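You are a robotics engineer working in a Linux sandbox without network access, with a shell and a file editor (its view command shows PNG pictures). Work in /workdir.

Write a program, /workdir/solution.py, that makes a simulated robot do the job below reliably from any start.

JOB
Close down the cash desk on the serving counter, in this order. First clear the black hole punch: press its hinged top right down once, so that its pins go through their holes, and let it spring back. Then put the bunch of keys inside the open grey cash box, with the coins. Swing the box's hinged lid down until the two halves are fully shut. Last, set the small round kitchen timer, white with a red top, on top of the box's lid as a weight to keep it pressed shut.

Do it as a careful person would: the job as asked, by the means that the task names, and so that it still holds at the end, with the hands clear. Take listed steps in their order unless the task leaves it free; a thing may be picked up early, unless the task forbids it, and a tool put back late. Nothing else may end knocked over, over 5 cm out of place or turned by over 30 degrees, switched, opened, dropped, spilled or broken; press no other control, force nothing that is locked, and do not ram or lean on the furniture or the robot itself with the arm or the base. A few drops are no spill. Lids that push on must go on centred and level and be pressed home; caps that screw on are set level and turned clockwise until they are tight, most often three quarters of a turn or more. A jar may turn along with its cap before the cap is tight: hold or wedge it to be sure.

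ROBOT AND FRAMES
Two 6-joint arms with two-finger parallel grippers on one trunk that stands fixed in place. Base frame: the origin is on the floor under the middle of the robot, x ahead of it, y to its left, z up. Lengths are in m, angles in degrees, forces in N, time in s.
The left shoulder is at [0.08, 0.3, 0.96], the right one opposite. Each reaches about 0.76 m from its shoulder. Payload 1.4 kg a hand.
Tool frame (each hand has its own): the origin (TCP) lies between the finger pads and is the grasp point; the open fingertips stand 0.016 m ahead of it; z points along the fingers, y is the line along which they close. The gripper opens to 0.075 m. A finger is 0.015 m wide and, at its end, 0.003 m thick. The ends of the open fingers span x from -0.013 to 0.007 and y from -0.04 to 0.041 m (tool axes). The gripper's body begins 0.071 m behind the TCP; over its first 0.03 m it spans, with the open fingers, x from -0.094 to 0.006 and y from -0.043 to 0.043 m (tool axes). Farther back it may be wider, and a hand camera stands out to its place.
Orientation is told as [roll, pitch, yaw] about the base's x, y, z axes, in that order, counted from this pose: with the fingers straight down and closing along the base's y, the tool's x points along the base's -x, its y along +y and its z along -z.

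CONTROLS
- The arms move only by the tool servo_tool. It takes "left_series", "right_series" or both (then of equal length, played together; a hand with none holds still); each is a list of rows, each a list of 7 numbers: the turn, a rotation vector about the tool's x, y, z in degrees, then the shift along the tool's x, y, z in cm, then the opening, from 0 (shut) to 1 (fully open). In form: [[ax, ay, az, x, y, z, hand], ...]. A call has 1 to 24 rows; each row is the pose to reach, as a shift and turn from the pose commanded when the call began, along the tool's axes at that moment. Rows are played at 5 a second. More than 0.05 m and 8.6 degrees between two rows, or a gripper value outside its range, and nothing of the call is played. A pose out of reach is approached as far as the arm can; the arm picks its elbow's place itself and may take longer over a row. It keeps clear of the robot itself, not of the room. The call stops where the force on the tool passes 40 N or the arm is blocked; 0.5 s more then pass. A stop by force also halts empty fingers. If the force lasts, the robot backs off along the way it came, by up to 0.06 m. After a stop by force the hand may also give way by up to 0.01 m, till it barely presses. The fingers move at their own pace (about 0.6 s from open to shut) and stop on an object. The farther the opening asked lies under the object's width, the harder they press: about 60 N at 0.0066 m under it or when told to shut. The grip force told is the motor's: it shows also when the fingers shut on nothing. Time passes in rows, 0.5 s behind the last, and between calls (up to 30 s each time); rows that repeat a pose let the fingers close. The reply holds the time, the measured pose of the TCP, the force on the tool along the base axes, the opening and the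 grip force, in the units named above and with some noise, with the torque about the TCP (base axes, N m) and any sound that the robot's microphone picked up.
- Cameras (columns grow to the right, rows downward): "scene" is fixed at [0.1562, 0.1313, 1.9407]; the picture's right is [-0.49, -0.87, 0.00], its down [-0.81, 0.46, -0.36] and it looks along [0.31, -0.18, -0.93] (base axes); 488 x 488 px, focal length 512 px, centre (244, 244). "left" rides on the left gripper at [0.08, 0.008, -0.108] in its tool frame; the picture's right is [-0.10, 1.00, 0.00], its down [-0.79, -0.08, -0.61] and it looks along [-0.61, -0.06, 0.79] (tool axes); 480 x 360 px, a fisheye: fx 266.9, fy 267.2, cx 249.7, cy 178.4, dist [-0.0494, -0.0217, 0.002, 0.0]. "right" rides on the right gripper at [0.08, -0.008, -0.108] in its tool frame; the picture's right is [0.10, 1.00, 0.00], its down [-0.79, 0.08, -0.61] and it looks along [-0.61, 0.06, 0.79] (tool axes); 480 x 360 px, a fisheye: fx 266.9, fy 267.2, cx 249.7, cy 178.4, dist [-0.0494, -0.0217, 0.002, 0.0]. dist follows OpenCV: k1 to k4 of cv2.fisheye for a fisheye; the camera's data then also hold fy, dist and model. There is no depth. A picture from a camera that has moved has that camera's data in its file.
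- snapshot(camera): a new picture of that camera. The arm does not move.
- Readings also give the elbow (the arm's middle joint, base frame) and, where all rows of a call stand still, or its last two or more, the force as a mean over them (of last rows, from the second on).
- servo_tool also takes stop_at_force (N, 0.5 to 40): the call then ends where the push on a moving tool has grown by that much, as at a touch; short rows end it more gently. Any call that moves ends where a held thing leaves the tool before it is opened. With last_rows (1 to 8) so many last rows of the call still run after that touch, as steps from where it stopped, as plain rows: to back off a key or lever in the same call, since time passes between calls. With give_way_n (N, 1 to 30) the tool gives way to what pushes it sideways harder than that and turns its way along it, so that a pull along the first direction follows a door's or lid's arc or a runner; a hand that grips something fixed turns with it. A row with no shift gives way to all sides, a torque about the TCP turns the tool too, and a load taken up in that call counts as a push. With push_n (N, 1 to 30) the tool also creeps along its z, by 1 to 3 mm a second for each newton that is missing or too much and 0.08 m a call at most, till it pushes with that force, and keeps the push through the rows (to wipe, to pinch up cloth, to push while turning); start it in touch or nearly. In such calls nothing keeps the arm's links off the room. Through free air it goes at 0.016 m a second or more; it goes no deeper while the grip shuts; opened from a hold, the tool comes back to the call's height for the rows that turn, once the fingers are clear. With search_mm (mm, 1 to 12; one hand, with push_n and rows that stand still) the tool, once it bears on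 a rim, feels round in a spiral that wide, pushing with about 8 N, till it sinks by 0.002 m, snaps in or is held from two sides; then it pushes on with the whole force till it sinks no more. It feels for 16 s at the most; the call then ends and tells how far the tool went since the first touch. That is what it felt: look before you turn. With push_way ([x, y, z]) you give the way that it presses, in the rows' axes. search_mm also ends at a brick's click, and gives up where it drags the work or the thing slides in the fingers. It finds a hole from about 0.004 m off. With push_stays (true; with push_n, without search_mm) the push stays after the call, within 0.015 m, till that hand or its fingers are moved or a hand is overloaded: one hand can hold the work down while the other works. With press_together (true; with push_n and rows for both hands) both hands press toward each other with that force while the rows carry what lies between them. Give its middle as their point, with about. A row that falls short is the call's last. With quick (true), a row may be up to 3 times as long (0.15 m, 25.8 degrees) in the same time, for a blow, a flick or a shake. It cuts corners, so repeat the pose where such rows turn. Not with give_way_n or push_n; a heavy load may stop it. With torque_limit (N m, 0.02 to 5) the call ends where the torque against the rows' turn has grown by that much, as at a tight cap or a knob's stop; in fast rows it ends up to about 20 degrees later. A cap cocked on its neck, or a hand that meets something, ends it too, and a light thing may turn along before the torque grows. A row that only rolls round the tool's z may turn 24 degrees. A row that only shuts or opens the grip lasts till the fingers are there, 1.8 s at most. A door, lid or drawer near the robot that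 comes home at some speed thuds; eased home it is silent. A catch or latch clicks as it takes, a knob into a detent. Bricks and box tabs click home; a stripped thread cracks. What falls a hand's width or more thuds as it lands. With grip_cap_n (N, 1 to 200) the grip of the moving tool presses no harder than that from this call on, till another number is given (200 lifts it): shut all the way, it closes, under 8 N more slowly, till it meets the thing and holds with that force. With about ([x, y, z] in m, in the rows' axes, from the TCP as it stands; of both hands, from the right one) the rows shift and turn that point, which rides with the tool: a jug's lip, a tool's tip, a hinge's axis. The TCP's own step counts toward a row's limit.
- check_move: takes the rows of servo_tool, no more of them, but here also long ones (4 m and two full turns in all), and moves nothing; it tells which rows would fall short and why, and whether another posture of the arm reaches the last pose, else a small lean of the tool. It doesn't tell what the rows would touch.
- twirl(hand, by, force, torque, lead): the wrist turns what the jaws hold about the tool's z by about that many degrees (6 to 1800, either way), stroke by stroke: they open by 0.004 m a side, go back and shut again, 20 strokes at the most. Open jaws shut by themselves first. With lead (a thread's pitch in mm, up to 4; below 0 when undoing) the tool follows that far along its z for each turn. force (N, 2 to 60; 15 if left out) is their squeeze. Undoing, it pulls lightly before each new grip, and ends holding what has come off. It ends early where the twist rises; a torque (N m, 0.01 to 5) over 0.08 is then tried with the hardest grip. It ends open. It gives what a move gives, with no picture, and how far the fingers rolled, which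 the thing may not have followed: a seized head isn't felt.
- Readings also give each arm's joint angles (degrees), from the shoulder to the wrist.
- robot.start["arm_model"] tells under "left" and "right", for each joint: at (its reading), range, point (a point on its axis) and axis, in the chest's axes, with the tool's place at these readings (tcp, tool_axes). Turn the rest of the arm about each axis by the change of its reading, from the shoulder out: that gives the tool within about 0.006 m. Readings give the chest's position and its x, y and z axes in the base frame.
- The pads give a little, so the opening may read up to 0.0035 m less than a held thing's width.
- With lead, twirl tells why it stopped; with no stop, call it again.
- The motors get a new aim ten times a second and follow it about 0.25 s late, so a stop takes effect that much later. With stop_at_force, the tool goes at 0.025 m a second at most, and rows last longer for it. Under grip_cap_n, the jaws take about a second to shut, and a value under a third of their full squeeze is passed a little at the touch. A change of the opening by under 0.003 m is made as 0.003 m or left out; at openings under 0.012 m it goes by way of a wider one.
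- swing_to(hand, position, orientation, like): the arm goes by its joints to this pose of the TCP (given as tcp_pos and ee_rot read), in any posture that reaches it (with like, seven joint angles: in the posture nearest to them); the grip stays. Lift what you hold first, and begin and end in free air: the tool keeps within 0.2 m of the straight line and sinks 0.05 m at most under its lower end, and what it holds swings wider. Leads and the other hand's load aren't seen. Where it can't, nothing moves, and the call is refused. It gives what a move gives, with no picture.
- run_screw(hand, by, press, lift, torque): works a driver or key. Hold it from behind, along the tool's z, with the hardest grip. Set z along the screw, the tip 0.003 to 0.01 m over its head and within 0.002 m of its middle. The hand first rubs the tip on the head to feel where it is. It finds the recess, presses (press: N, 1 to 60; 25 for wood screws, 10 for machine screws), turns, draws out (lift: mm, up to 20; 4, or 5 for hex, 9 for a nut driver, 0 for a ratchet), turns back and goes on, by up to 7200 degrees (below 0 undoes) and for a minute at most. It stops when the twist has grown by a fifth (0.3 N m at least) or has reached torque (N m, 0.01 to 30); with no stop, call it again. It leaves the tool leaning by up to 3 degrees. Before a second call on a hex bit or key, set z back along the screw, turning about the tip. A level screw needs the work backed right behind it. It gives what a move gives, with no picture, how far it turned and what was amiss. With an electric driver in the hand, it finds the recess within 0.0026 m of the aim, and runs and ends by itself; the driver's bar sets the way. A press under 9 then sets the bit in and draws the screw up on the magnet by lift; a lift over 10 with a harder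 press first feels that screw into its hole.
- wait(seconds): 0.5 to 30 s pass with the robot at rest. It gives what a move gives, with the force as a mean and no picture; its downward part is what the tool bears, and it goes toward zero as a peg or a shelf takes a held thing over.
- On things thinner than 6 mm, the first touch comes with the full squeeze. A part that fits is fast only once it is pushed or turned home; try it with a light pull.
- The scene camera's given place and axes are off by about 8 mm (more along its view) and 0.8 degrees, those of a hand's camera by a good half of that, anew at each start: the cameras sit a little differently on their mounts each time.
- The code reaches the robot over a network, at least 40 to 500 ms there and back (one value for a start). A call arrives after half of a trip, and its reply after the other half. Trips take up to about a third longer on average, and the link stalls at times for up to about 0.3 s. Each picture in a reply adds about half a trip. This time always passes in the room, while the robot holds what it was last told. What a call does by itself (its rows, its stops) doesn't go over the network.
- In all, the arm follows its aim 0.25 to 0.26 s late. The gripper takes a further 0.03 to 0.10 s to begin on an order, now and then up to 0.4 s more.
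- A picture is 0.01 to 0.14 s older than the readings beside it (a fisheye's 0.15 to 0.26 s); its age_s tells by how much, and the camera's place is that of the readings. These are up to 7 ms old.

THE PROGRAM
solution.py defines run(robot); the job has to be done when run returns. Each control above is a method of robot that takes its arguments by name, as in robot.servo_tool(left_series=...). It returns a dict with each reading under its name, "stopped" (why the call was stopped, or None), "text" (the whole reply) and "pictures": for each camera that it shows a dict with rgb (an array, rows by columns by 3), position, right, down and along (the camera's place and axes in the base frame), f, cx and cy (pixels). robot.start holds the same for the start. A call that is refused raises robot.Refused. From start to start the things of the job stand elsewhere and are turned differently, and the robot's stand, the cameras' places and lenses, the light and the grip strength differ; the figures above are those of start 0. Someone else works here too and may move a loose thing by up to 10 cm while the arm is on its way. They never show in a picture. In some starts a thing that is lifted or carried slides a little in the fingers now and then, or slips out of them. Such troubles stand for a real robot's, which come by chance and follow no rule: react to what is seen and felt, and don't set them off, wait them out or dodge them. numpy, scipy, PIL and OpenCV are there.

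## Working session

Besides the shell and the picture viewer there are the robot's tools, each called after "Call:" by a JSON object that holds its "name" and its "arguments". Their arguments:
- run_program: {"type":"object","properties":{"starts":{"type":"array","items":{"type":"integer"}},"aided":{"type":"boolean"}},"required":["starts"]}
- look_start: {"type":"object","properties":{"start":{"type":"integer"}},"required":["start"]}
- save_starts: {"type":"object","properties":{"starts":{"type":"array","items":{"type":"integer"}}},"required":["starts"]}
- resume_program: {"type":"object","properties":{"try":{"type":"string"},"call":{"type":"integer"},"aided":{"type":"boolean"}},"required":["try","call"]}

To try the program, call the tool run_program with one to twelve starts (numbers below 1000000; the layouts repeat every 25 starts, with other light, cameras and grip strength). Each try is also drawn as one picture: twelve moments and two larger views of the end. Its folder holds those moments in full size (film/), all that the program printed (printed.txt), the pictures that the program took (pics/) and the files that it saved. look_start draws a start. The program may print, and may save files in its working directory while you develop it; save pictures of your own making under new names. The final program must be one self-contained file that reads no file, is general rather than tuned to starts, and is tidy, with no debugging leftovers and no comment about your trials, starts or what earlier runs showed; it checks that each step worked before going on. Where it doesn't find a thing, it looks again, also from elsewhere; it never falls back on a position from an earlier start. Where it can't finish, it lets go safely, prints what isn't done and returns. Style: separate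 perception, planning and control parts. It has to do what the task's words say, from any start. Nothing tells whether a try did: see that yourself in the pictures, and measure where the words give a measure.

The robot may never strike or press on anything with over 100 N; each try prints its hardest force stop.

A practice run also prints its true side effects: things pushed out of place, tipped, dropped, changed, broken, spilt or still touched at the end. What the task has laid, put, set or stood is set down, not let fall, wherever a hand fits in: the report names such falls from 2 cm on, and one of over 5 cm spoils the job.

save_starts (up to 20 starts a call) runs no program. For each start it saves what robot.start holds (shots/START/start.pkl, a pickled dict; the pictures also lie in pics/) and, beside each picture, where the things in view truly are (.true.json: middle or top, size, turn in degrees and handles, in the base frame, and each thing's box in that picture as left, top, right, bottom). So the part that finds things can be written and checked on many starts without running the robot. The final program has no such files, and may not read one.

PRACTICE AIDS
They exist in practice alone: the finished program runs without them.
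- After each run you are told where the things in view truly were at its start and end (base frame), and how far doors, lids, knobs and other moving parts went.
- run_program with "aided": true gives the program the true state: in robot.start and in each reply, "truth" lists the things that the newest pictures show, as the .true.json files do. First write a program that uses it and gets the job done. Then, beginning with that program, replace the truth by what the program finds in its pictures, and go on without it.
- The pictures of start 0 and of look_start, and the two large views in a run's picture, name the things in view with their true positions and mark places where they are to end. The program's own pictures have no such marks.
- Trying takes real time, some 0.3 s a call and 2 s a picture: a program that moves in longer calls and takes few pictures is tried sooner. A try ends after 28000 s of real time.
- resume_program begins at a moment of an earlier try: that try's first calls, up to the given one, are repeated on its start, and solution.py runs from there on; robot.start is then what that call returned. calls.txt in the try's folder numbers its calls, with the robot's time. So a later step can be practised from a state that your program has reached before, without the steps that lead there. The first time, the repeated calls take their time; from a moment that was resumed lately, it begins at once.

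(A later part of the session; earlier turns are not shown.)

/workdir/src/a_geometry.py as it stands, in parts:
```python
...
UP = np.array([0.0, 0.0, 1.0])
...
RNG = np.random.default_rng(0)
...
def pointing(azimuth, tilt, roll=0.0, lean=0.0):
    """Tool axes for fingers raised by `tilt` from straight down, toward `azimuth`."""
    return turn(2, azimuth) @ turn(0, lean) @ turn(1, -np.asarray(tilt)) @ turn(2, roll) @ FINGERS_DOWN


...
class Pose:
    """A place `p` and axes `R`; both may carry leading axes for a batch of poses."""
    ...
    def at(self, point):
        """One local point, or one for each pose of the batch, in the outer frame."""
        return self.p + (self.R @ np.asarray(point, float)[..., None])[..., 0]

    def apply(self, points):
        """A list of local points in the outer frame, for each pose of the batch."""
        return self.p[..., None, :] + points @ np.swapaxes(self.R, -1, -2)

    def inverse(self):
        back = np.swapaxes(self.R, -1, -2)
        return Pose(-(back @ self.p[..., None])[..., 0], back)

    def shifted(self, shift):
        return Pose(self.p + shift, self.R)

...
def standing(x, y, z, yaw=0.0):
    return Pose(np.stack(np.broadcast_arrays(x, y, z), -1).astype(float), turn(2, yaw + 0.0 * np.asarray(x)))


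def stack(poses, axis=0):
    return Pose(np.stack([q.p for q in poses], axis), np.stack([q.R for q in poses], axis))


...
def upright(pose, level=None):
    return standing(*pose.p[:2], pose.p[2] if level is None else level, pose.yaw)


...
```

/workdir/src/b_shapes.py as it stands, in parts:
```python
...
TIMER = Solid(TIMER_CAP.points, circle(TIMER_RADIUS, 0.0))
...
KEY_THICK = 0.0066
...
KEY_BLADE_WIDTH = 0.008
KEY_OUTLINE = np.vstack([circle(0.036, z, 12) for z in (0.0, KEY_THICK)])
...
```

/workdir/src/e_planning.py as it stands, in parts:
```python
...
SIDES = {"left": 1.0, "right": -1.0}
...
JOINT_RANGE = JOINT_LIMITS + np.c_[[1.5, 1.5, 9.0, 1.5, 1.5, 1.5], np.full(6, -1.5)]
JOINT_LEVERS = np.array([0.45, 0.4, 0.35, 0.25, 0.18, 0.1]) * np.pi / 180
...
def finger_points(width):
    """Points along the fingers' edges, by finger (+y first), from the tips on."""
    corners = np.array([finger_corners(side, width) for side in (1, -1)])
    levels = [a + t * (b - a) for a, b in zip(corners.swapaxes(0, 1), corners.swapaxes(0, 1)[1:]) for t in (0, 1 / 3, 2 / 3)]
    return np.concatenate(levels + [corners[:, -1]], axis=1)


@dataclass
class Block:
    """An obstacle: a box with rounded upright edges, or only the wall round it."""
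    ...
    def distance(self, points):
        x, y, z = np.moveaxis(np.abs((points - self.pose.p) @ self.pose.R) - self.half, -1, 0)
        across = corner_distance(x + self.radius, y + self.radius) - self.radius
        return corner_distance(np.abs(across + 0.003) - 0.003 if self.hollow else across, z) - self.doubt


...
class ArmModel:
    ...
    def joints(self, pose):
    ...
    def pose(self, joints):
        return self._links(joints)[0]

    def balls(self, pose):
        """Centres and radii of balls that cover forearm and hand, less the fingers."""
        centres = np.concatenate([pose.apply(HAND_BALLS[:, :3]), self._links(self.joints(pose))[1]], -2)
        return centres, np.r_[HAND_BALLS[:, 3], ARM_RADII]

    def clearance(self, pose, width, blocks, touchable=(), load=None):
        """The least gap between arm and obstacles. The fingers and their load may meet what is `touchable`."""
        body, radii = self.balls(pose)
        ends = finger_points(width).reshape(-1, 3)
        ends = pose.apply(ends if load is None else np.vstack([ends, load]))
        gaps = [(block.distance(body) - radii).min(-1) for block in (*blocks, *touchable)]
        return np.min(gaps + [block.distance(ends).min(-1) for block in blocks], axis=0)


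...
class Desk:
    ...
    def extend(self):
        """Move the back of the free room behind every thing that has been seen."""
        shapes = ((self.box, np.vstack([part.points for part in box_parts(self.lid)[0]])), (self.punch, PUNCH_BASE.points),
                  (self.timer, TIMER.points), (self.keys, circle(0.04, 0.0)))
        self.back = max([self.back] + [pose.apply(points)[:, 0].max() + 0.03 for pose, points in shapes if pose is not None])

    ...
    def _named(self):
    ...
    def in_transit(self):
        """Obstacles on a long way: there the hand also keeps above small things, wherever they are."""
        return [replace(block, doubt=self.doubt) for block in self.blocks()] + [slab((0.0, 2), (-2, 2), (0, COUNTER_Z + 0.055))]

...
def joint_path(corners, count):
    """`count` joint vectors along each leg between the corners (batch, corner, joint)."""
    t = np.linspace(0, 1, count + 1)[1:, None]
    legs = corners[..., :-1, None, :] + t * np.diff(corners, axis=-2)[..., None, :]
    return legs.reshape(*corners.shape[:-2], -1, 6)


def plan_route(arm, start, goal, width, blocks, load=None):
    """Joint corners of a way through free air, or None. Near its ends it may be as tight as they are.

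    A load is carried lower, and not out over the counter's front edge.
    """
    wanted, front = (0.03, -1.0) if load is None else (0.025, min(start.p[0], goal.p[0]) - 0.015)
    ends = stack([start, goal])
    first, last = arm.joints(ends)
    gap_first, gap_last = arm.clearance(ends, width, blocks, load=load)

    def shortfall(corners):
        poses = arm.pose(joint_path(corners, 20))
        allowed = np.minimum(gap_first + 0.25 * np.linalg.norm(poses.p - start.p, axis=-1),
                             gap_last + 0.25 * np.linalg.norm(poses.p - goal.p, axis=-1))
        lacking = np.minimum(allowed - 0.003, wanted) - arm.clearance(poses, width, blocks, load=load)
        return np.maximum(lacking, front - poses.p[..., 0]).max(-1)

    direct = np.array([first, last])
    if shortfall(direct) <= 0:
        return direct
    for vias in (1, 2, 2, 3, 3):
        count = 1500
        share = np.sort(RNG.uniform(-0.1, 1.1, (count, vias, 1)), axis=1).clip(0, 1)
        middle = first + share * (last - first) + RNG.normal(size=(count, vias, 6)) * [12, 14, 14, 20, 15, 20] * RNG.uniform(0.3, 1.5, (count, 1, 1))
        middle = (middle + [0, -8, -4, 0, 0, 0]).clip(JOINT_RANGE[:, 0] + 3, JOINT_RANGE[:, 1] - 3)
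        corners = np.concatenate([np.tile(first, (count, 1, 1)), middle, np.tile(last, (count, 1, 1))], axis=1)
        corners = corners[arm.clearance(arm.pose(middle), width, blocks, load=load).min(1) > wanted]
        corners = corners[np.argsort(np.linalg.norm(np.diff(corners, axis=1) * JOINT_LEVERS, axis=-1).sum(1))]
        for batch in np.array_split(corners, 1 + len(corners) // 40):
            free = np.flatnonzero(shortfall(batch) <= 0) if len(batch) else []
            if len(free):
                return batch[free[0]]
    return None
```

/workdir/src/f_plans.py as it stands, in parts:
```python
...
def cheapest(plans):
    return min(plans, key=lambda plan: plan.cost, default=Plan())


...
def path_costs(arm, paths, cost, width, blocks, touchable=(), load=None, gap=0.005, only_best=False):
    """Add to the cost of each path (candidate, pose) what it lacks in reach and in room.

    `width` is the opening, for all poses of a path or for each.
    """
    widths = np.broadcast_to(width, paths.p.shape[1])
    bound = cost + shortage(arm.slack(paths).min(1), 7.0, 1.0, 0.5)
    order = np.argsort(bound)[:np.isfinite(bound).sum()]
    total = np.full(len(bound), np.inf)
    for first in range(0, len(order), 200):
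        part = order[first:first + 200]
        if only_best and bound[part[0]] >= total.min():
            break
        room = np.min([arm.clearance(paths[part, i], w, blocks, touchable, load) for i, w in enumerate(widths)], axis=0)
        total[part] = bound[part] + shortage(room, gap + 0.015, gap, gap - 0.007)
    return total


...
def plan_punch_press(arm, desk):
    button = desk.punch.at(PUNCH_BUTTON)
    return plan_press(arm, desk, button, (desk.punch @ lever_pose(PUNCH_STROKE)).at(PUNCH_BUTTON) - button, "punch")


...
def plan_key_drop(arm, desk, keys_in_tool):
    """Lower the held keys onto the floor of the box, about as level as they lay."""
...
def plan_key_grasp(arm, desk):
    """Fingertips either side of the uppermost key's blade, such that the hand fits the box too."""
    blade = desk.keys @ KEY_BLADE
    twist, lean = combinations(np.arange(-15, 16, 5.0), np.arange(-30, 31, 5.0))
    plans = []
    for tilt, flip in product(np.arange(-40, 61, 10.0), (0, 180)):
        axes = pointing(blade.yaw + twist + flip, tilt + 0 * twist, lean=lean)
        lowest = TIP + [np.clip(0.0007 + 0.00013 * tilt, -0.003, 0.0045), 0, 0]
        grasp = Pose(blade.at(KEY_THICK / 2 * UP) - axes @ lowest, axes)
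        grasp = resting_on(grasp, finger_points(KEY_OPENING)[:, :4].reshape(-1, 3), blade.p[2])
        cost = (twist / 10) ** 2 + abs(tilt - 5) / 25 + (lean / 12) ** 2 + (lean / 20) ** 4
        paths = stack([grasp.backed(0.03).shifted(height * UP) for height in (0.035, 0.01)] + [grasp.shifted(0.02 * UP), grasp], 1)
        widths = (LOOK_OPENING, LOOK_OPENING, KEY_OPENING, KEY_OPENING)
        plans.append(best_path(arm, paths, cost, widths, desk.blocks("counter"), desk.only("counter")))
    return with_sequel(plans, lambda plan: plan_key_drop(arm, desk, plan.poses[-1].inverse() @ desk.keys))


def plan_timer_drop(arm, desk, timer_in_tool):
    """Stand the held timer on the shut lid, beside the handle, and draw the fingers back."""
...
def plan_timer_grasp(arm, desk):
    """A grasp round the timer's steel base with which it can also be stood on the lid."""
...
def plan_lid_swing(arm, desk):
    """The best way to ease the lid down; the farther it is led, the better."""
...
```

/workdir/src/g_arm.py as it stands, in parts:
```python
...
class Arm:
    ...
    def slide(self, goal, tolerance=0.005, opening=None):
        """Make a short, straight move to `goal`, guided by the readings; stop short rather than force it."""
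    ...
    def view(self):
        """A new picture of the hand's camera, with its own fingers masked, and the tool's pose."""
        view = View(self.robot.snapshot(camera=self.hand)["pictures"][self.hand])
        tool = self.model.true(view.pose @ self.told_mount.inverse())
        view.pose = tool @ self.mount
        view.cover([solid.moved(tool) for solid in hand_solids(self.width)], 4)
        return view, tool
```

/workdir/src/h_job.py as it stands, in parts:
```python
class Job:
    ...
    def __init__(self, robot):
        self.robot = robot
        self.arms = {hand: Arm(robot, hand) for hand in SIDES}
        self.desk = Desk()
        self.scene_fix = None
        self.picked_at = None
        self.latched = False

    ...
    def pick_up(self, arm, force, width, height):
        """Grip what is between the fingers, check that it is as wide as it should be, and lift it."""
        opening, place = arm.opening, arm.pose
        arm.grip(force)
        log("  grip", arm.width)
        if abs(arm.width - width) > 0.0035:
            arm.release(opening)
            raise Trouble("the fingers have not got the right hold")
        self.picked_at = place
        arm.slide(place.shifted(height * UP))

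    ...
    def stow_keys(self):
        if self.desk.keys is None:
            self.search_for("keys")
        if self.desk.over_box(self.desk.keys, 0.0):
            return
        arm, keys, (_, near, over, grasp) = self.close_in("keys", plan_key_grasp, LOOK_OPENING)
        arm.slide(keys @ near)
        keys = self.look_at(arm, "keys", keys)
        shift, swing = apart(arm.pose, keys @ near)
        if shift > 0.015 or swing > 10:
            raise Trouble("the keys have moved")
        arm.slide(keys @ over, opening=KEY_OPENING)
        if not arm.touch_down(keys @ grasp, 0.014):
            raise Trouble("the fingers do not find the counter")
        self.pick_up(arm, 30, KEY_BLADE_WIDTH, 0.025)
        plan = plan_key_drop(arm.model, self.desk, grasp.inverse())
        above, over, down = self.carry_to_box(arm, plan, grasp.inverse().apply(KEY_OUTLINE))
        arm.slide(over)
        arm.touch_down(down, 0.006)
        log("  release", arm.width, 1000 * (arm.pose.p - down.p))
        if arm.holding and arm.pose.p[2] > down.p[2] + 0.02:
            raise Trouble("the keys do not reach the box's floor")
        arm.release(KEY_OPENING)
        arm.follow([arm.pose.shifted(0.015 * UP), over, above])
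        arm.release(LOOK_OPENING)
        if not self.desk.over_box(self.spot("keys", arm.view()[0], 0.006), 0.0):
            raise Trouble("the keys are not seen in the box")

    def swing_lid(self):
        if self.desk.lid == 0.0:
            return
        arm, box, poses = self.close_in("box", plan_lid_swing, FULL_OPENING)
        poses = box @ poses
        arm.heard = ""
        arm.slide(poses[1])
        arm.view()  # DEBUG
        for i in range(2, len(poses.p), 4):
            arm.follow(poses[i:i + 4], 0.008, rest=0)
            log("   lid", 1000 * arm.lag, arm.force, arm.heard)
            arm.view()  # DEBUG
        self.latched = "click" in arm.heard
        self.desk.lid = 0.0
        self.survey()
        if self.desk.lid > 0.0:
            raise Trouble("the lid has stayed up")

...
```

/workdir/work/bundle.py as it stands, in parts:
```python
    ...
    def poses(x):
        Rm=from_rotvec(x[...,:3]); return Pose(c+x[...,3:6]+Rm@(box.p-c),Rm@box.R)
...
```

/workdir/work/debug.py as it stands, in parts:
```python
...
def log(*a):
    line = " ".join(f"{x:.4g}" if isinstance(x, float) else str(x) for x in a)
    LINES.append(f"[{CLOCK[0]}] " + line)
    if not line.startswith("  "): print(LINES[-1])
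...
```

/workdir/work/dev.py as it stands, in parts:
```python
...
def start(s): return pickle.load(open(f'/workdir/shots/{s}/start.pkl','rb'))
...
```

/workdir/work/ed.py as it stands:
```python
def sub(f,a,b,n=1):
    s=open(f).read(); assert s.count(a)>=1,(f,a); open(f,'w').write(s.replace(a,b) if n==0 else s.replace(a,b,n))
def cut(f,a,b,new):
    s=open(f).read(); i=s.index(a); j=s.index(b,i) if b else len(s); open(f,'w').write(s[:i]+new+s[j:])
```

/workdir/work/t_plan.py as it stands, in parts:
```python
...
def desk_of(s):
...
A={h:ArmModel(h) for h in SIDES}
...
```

View /workdir/work/a.png

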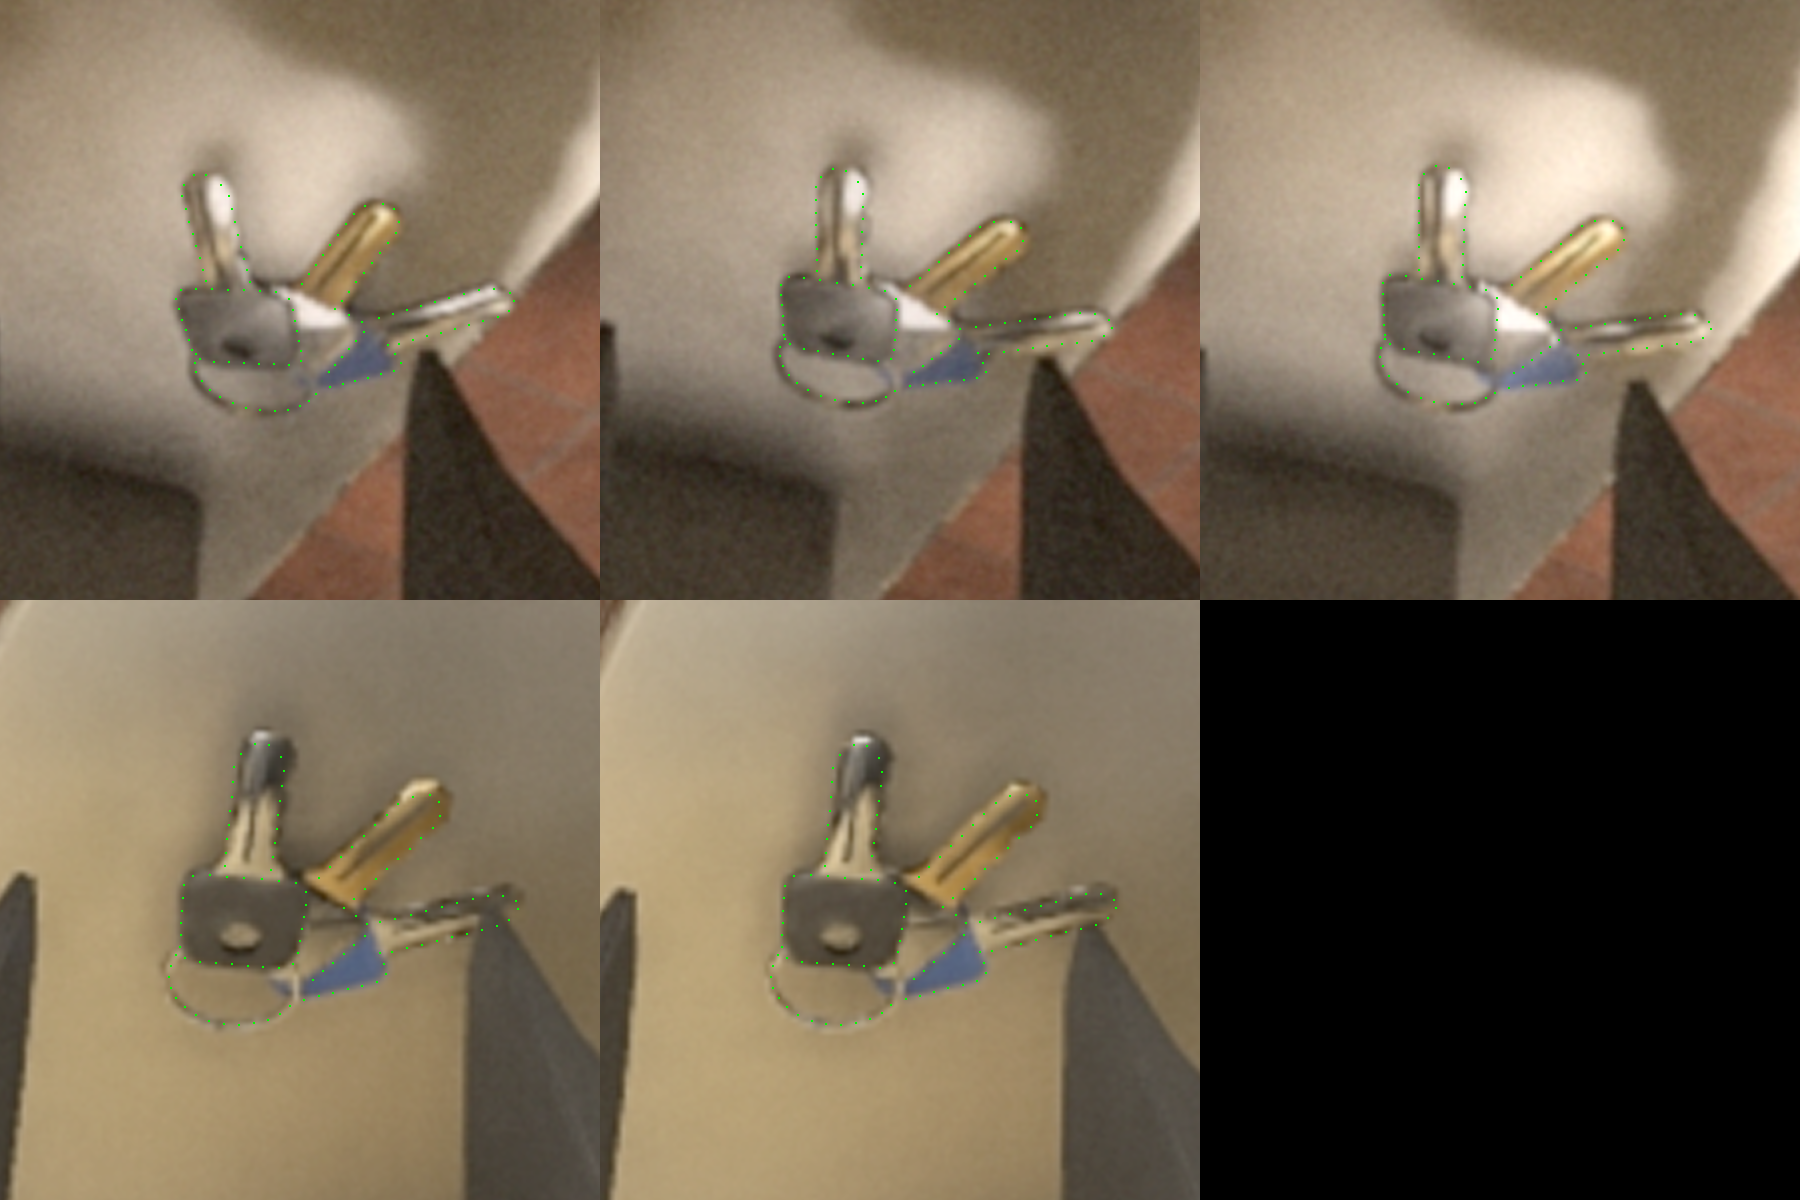

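```bash
cd /workdir/work; python3 - <<'E'
from ed import *
p='../src/e_planning.py'
cut(p,'    def clearance(','@dataclass\nclass Desk','''    def gaps(self, pose, width, blocks, touchable=(), load=None):
        """The gap between the arm and each obstacle. The fingers and their load may meet what is `touchable`."""
        body, radii = self.balls(pose)
        ends = finger_points(width).reshape(-1, 3)
        ends = pose.apply(ends if load is None else np.vstack([ends, load]))
        gaps = np.stack([(block.distance(body) - radii).min(-1) for block in (*blocks, *touchable)], -1)
        for i, block in enumerate(blocks):
            gaps[..., i] = np.minimum(gaps[..., i], block.distance(ends).min(-1))
        return gaps


''')
sub(p,'arm.clearance(ends, width, blocks, load=load)','arm.gaps(ends, width, blocks, load=load)')
cut(p,'        allowed = np.minimum(','    direct = ','''        allowed = np.minimum(gap_first + 0.25 * np.linalg.norm(poses.p - start.p, axis=-1, keepdims=True),
                             gap_last + 0.25 * np.linalg.norm(poses.p - goal.p, axis=-1, keepdims=True))
        lacking = np.minimum(allowed - 0.003, wanted) - arm.gaps(poses, width, blocks, load=load)
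        return np.maximum(lacking.max(-1), front - poses.p[..., 0]).max(-1)

''')
sub(p,'arm.clearance(arm.pose(middle), width, blocks, load=load).min(1) > wanted','arm.gaps(arm.pose(middle), width, blocks, load=load).min((1, 2)) > wanted')
sub(p,'''Near its ends it may be as tight as they are.''','''Near its ends it may pass each obstacle as closely as they do.''')
p='../src/f_plans.py'
sub(p,'arm.clearance(paths[part, i], w, blocks, touchable, load) for','arm.gaps(paths[part, i], w, blocks, touchable, load).min(-1) for')
sub(p,'blade.at(KEY_THICK / 2 * UP)','blade.at([0.001, 0.0015, KEY_THICK / 2])')
p='../src/h_job.py'
cut(p,'        arm.slide(poses[1])','        self.latched','''        for i, pose in enumerate(poses[1:]):
            arm.slide(pose, 0.003 if i in (0, len(poses.p) - 4) else 0.007)
            log("   lid", i, 1000 * (arm.pose.p - pose.p), 1000 * arm.lag, arm.force, arm.heard)
            if i % 4 == 0 or i == len(poses.p) - 4: arm.view()  # DEBUG
''')
sub(p,'''        self.pick_up(arm, 30, KEY_BLADE_WIDTH''','''        arm.view()  # DEBUG
        self.pick_up(arm, 30, KEY_BLADE_WIDTH''')
sub(p,'''        log("  grip", arm.width)
''','''        log("  grip", arm.width)
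        arm.view()  # DEBUG
''')
E
cat > t_routes.py <<'E'
from t_plan import *
np.set_printoptions(precision=1)
R=np.random.default_rng(int(sys.argv[1]))
def rest(h): return Pose(np.array([0.23, 0.42 * SIDES[h], 1.02]), pointing(20 * SIDES[h], 15))
def route(name,a,s,g,w,d,load=None):
    t=time.time(); c=plan_route(a,s,g,w,d.in_transit(),load)
    if c is None: return f' {name}:FAIL'
    P=a.pose(joint_path(c,20)); L=np.linalg.norm(np.diff(P.p,axis=0),axis=1).sum()
    return f' {name}:{len(c)-2}'+(f'(z{P.p[:,2].max()-.88:.2f})' if load is not None else '')+('*' if time.time()-t>5 else '')
def free(d,p,r,name):
    for k,b in d._named().items():
        if k in ('walls','lid','punch','timer') and k!=name:
            if k=='walls': b=replace(b,hollow=False)
            if b.distance(p+np.array([[0,0,.01],[0,0,.05]])).min()<r: return False
    return .43<p[0]<.63
for s in map(int,sys.argv[2:]):
  for rep in range(2):
    d=desk_of(s); o=f'{s:2d}'
    if rep:
        for name,r in (('keys',.05),('timer',.045)):
            P=getattr(d,name)
            for _ in range(200):
                a=R.uniform(0,6.3); q=P.p+R.uniform(.04,.1)*np.array([np.cos(a),np.sin(a),0])
                if free(d,q,r,name): setattr(d,name,standing(*q,R.uniform(0,360))); break
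        d.extend(); o+=f' {100*d.keys.p[:2]} {100*d.timer.p[:2]}'
    if not rep:
        p=cheapest(plan_punch_press(a,d) for a in A.values()); a=A[p.hand]; o+=route('punch',a,rest(p.hand),p.poses[0],.075,d)
    p=cheapest(plan_key_grasp(a,d) for a in A.values())
    if p.poses is None: o+=' KEYS NO PLAN'
    else:
        a=A[p.hand]; g=p.poses[-1]; k=g.inverse()@d.keys; q=plan_key_drop(a,d,k)
        o+=f' | keys {p.cost:.0f}'+route('to',a,rest(p.hand),p.poses[0],.075,d)+route('carry',a,g.shifted(.025*UP),q.poses[0],.008,d,k.apply(KEY_OUTLINE))
    if not rep:
        p=cheapest(plan_lid_swing(a,d) for a in A.values()); a=A[p.hand]; o+=' |'+route('lid',a,rest(p.hand),p.poses[0],.075,d)
        d.lid=0; o+=route('off',a,p.poses[-1],rest(p.hand),.075,d)
    d.lid=0; p=cheapest(plan_timer_grasp(a,d) for a in A.values())
    if p.poses is None: o+=' TIMER NO PLAN'
    else:
        a=A[p.hand]; g=p.poses[2]; k=g.inverse()@d.timer; o+=f' | timer {p.hand[0]} {p.cost:.0f}'+route('to',a,rest(p.hand),p.poses[0],.075,d); d.timer=None; q=plan_timer_drop(a,d,k)
        o+=route('carry',a,g.shifted(.03*UP),q.poses[0],.061,d,k.apply(TIMER.points[::3])); d.timer=upright(q.poses[1]@k); o+=route('off',a,q.poses[-1],rest(p.hand),.075,d)
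    print(o,flush=True)
E
export OMP_NUM_THREADS=1; (timeout 560 python3 t_routes.py 1 $(seq 0 12) > o1.txt 2>&1 & timeout 560 python3 t_routes.py 1 $(seq 13 24) > o2.txt 2>&1; wait); cat o1.txt o2.txt
```

```text
 0 punch:0 | keys 1 to:0 carry:1(z0.11) | lid:0 off:1 | timer l 4 to:1 carry:1(z0.17) off:1
 0 [ 45.6 -22.6] [57.3 14.7] | keys 1 to:0 carry:1(z0.12) | timer l 5 to:1 carry:1(z0.19) off:1
 1 punch:0 | keys 1 to:1 carry:2(z0.40) | lid:0 off:1 | timer l 1 to:1 carry:1(z0.16) off:1
 1 [ 54.6 -32.3] [49.6  8. ] | keys 12 to:1 carry:FAIL | timer l 3 to:1 carry:1(z0.16) off:1
 2 punch:0 | keys 5 to:0 carry:1(z0.15) | lid:1 off:1 | timer l 6 to:1 carry:1(z0.18) off:1
 2 [ 44.1 -32.5] [60.5 10.8] | keys 5 to:0 carry:1(z0.23) | timer l 6 to:1 carry:1(z0.20) off:1
 3 punch:0 | keys 2 to:0 carry:2(z0.42) | lid:1 off:1 | timer r 1 to:1 carry:1(z0.16) off:0
 3 [ 49.  -49.5] [60.5 -2.4] | keys 1 to:1 carry:2(z0.42) | timer r 1 to:1 carry:1(z0.19) off:0
 4 punch:0 | keys 1 to:0 carry:1(z0.10) | lid:0 off:1 | timer r 1 to:1 carry:1(z0.15) off:1
 4 [ 50.5 -47.4] [58.9 10.5] | keys 1 to:0 carry:1(z0.12) | timer r 6 to:1 carry:1(z0.21) off:1
 5 punch:0 | keys 1 to:0 carry:1(z0.10) | lid:1 off:0 | timer r 2 to:1 carry:1(z0.23) off:0
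 5 [ 51.7 -48.9] [57.   8.4] | keys 0 to:0 carry:1(z0.12) | timer r 3 to:1 carry:1(z0.24) off:0
 6 punch:0 | keys 1 to:0 carry:1(z0.11) | lid:1 off:0 | timer l 7 to:1 carry:1(z0.15) off:0
 6 [ 56.9 -34. ] [53.4  7. ] | keys 1 to:0 carry:1(z0.13) | timer r 2 to:1 carry:1(z0.20) off:0
 7 punch:0 | keys 1 to:0 carry:1(z0.11) | lid:0 off:1 | timer l 8 to:1 carry:1(z0.15) off:0
 7 [ 52.6 -41.8] [57.9 10.8] | keys 2 to:0 carry:1(z0.11) | timer r 6 to:1 carry:1(z0.20) off:1
 8 punch:0 | keys 1 to:0 carry:2(z0.36) | lid:1 off:1 | timer r 1 to:1 carry:1(z0.15) off:0
 8 [ 51.1 -36.4] [58.2 15.1] | keys 1 to:0 carry:2(z0.48) | timer l 4 to:1 carry:1(z0.16) off:0
 9 punch:0 | keys 1 to:0 carry:1(z0.14) | lid:0 off:1 | timer l 6 to:1 carry:1(z0.15) off:1
 9 [ 52.4 -40.3] [50.2 15.6] | keys 1 to:0 carry:1(z0.11) | timer r 2 to:1 carry:1(z0.20) off:1
10 punch:0 | keys 0 to:0 carry:2(z0.37) | lid:0 off:1 | timer l 1 to:1 carry:1(z0.15) off:0
10 [ 50.7 -44.5] [51.4  7.1] | keys 0 to:0 carry:1(z0.35) | timer l 2 to:1 carry:1(z0.20) off:0
11 punch:0 | keys 1 to:0 carry:1(z0.10) | lid:0 off:1 | timer r 3 to:1 carry:1(z0.21) off:1
11 [ 52.5 -35. ] [59.  12.1] | keys 1 to:0 carry:1(z0.10) | timer l 4 to:1 carry:1(z0.19) off:1
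12 punch:0 | keys 1 to:0 carry:1(z0.11) | lid:0 off:1 | timer r 1 to:1 carry:1(z0.16) off:1
12 [ 45.9 -45.6] [48.8  2.9] | keys 1 to:0 carry:1(z0.14) | timer r 1 to:1 carry:1(z0.17) off:1
13 punch:0 | keys 1 to:0 carry:1(z0.11) | lid:0 off:1 | timer r 1 to:1 carry:1(z0.19) off:1
13 [ 53.3 -35.9] [56.3  9.8] | keys 0 to:0 carry:1(z0.14) | timer r 2 to:1 carry:1(z0.28) off:1
14 punch:0 | keys 3 to:1 carry:1(z0.11) | lid:0 off:1 | timer r 1 to:1 carry:1(z0.17) off:1
14 [ 61.5 -27.5] [55.   8.3] | keys 6 to:1 carry:1(z0.13) | timer l 6 to:1 carry:1(z0.15) off:1
15 punch:0 | keys 3 to:0 carry:1(z0.11) | lid:0 off:0 | timer r 1 to:1 carry:1(z0.16) off:1
15 [ 48.2 -43.1] [51.   2.5] | keys 2 to:0 carry:1(z0.12) | timer r 1 to:1 carry:1(z0.16) off:1
16 punch:0 | keys 1 to:0 carry:1(z0.10) | lid:0 off:1 | timer l 7 to:1 carry:1(z0.16) off:1
16 [ 52.8 -32.6] [62.7 12.3] | keys 1 to:0 carry:1(z0.10) | timer l 10 to:1 carry:1(z0.17) off:1
17 punch:0 | keys 1 to:0 carry:1(z0.11) | lid:1 off:0 | timer r 2 to:1 carry:1(z0.25) off:0
17 [ 49.2 -32.7] [46.3  7.4] | keys 1 to:0 carry:1(z0.10) | timer r 2 to:1 carry:1(z0.20) off:0
18 punch:0 | keys 1 to:0 carry:1(z0.11) | lid:1 off:0 | timer r 2 to:1 carry:1(z0.21) off:1
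18 [ 55.5 -26.7] [51.3  8.9] | keys 1 to:0 carry:1(z0.15) | timer r 2 to:1 carry:1(z0.19) off:1
19 punch:0 | keys 1 to:0 carry:1(z0.45) | lid:0 off:1 | timer r 1 to:1 carry:1(z0.17) off:0
19 [ 49.8 -47.2] [51.5  1.4] | keys 1 to:0 carry:1(z0.59) | timer l 2 to:1 carry:1(z0.15) off:0
20 punch:0 | keys 0 to:0 carry:2(z0.30) | lid:0 off:1 | timer r 2 to:1 carry:1(z0.17) off:1
20 [ 51.7 -41.4] [56.2  5.2] | keys 1 to:1 carry:3(z0.56) | timer r 2 to:1 carry:1(z0.17) off:1
21 punch:0 | keys 1 to:0 carry:1(z0.13) | lid:1 off:0 | timer l 4 to:1 carry:1(z0.17) off:0
21 [ 54.6 -30.3] [62.6 16.1] | keys 2 to:0 carry:1(z0.11) | timer l 9 to:1 carry:1(z0.16) off:0
22 punch:0 | keys 1 to:0 carry:1(z0.13) | lid:1 off:1 | timer r 1 to:1 carry:1(z0.16) off:1
22 [ 57.1 -27.5] [54.1 13.7] | keys 2 to:0 carry:1(z0.11) | timer r 2 to:1 carry:1(z0.17) off:1
23 punch:0 | keys 1 to:0 carry:1(z0.10) | lid:1 off:0 | timer r 2 to:1 carry:1(z0.20) off:1
23 [ 54.  -37.6] [45.3  5.3] | keys 1 to:0 carry:1(z0.11) | timer r 2 to:1 carry:1(z0.19) off:1
24 punch:0 | keys 1 to:0 carry:1(z0.11) | lid:1 off:1 | timer r 2 to:1 carry:1(z0.20) off:1
24 [ 61.2 -39. ] [44.2  8. ] | keys 4 to:0 carry:1(z0.13) | timer r 2 to:1 carry:1(z0.17) off:1
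```

```bash
cd /workdir/work; python3 - <<'E'
from ed import *
p='../src/e_planning.py'
cut(p,'def plan_route(','','''def joint_length(corners):
    return np.linalg.norm(np.diff(corners, axis=-2) * JOINT_LEVERS, axis=-1).sum(-1)


def plan_route(arm, start, goal, width, blocks, load=None):
    """Joint corners of a way through free air, or None.

    Near its ends it may pass each obstacle as closely as they do. A load is carried as low as
    it can be, and not out over the counter's front edge.
    """
    wanted, front = (0.03, -1.0) if load is None else (0.025, min(start.p[0], goal.p[0]) - 0.015)
    ends = stack([start, goal])
    first, last = arm.joints(ends)
    gap_first, gap_last = arm.gaps(ends, width, blocks, load=load)

    def rate(corners):
        """What each way lacks in room, and its cost."""
        poses = arm.pose(joint_path(corners, 18))
        allowed = np.minimum(gap_first + 0.25 * np.linalg.norm(poses.p - start.p, axis=-1, keepdims=True),
                             gap_last + 0.25 * np.linalg.norm(poses.p - goal.p, axis=-1, keepdims=True))
        lacking = np.minimum(allowed - 0.003, wanted) - arm.gaps(poses, width, blocks, load=load)
        lacking = np.maximum(lacking.max(-1), front - poses.p[..., 0]).clip(0).max(-1)
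        height = 0.0 if load is None else poses.p[..., 2].max(-1)
        return lacking, joint_length(corners) + 2 * height + 30 * lacking + (lacking > 0)

    def scattered(corners, scale):
        noise = RNG.normal(size=corners[:, 1:-1].shape) * [12, 14, 14, 20, 15, 20] * RNG.uniform(0.2, 1.0, (len(corners), 1, 1))
        middle = (corners[:, 1:-1] + scale * noise).clip(JOINT_RANGE[:, 0] + 3, JOINT_RANGE[:, 1] - 3)
        return np.concatenate([corners[:, :1], middle, corners[:, -1:]], axis=1)

    if rate(np.array([first, last]))[0] == 0:
        return np.array([first, last])
    for vias in (1, 2, 3, 3) if load is None else (2, 3, 3):
        share = np.pad(np.sort(RNG.random((1500, vias)), axis=1), ((0, 0), (1, 1)), constant_values=(0, 1))
        ways = first + share[..., None] * (last - first)
        ways[:, 1:-1] += [0, -8, -4, 0, 0, 0]
        ways = scattered(ways, 1.5)
        tight = arm.gaps(arm.pose(ways[:, 1:-1]), width, blocks, load=load).min((1, 2)) < wanted
        ways = ways[np.argsort(joint_length(ways) + 10 * tight)[:150]]
        for generation in range(14):
            lacking, cost = rate(ways)
            best = np.argsort(cost)[:6]
            if lacking[best[0]] == 0 and (load is None or generation == 13):
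                return ways[best[0]]
            ways = np.concatenate([ways[best], scattered(np.repeat(ways[best], 8, axis=0), 0.6 * 0.87 ** generation)])
    return None
''')
E
export OMP_NUM_THREADS=1; (timeout 560 python3 t_routes.py 1 0 1 2 3 4 5 8 10 > o1.txt 2>&1 & timeout 560 python3 t_routes.py 1 13 14 16 19 20 22 1 1 > o2.txt 2>&1; wait); cat o1.txt o2.txt
```

```text
 0 punch:0 | keys 1 to:0 carry:2(z0.10) | lid:0 off:1 | timer l 4 to:1 carry:2(z0.15) off:1
 0 [ 45.6 -22.6] [57.3 14.7] | keys 1 to:0 carry:2(z0.10) | timer l 5 to:1 carry:2(z0.15) off:1
 1 punch:0 | keys 1 to:1 carry:2(z0.27) | lid:0 off:1 | timer l 1 to:1 carry:2(z0.15) off:1
 1 [ 54.6 -32.3] [49.6  8. ] | keys 12 to:1 carry:2(z0.27) | timer l 3 to:1 carry:2(z0.14) off:1
 2 punch:0 | keys 5 to:0 carry:2(z0.12) | lid:1 off:1 | timer l 6 to:1 carry:2(z0.16) off:1
 2 [ 44.1 -32.5] [60.5 10.8] | keys 5 to:0 carry:2(z0.10) | timer l 6 to:1 carry:2(z0.17) off:1
 3 punch:0 | keys 2 to:0 carry:2(z0.27) | lid:1 off:1 | timer r 1 to:1 carry:2(z0.14) off:0
 3 [ 49.  -49.5] [60.5 -2.4] | keys 1 to:1 carry:2(z0.30) | timer r 1 to:1 carry:2(z0.14) off:0
 4 punch:0 | keys 1 to:0 carry:2(z0.10) | lid:0 off:1 | timer r 1 to:1 carry:2(z0.15) off:1
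 4 [ 50.5 -47.4] [58.9 10.5] | keys 1 to:0 carry:2(z0.10) | timer r 6 to:1 carry:2(z0.15) off:1
 5 punch:0 | keys 1 to:0 carry:2(z0.10) | lid:1 off:0 | timer r 2 to:1 carry:2(z0.17) off:0
 5 [ 51.7 -48.9] [57.   8.4] | keys 0 to:0 carry:2(z0.10) | timer r 3 to:1 carry:2(z0.17) off:0
 8 punch:0 | keys 1 to:0 carry:2(z0.28) | lid:1 off:1 | timer r 1 to:1 carry:2(z0.15) off:0
 8 [ 48.8 -35.5] [47.6  5.8] | keys 2 to:0 carry:2(z0.26) | timer r 3 to:1 carry:2(z0.14) off:0
10 punch:0 | keys 0 to:0 carry:2(z0.28) | lid:0 off:1 | timer l 1 to:1 carry:2(z0.14) off:0
10 [ 55.5 -32.8] [51.6  9.4] | keys 2 to:0 carry:2(z0.29) | timer r 2 to:1 carry:2(z0.15) off:0
13 punch:0 | keys 1 to:0 carry:2(z0.10) | lid:0 off:1 | timer r 1 to:1 carry:2(z0.15) off:1
13 [ 53.3 -35.9] [56.3  9.8] | keys 0 to:0 carry:2(z0.10) | timer r 2 to:1 carry:2(z0.15) off:1
14 punch:0 | keys 3 to:1 carry:2(z0.10) | lid:0 off:1 | timer r 1 to:1 carry:2(z0.15) off:1
14 [ 61.5 -27.5] [55.   8.3] | keys 6 to:1 carry:2(z0.10) | timer l 6 to:1 carry:2(z0.16) off:1
16 punch:0 | keys 1 to:0 carry:2(z0.10) | lid:0 off:1 | timer l 7 to:1 carry:2(z0.15) off:1
16 [ 52.8 -32.6] [62.7 12.3] | keys 1 to:0 carry:2(z0.10) | timer l 10 to:1 carry:2(z0.17) off:1
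19 punch:0 | keys 1 to:0 carry:2(z0.26) | lid:0 off:1 | timer r 1 to:1 carry:2(z0.15) off:0
19 [ 50.2 -43.6] [50.1  7.7] | keys 1 to:0 carry:2(z0.30) | timer r 1 to:1 carry:2(z0.14) off:0
20 punch:0 | keys 0 to:0 carry:2(z0.27) | lid:0 off:1 | timer r 2 to:1 carry:2(z0.15) off:1
20 [ 53.  -39.8] [56.3  8.5] | keys 6 to:1 carry:2(z0.27) | timer r 8 to:1 carry:2(z0.15) off:1
22 punch:0 | keys 1 to:0 carry:2(z0.10) | lid:1 off:1 | timer r 1 to:1 carry:2(z0.14) off:1
22 [ 60.7 -27.6] [47.4 18.7] | keys 4 to:0 carry:2(z0.10) | timer r 1 to:1 carry:2(z0.15) off:1
 1 punch:0 | keys 1 to:1 carry:2(z0.28) | lid:0 off:1 | timer l 1 to:1 carry:2(z0.14) off:1
 1 [ 53.7 -46.3] [47.8 10.2] | keys 1 to:0 carry:2(z0.28) | timer r 2 to:1 carry:2(z0.14) off:1
 1 punch:0 | keys 1 to:1 carry:2(z0.27) | lid:0 off:1 | timer l 1 to:1 carry:2(z0.15) off:1
 1 [ 54.7 -45.3] [45.5  9.2] | keys 2 to:0 carry:2(z0.28) | timer r 1 to:1 carry:2(z0.14) off:1
```

```bash
cd /workdir && ls && cat work/build.sh && sh work/build.sh && wc -l solution.py src/*.py
```

```text
pics
runs
shots
solution.py
src
start0
work
cd /workdir; cat src/*.py work/debug.py $1 > solution.py; python3 -c "import ast;ast.parse(open('solution.py').read())"; python3 -m pyflakes solution.py 2>/dev/null | head
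  1671 solution.py
   175 src/a_geometry.py
   117 src/b_shapes.py
   129 src/c_vision.py
   226 src/d_find.py
   232 src/e_planning.py
    22 src/e_z_calibrate.py
   219 src/f_plans.py
   145 src/g_arm.py
   367 src/h_job.py
  3303 total
```

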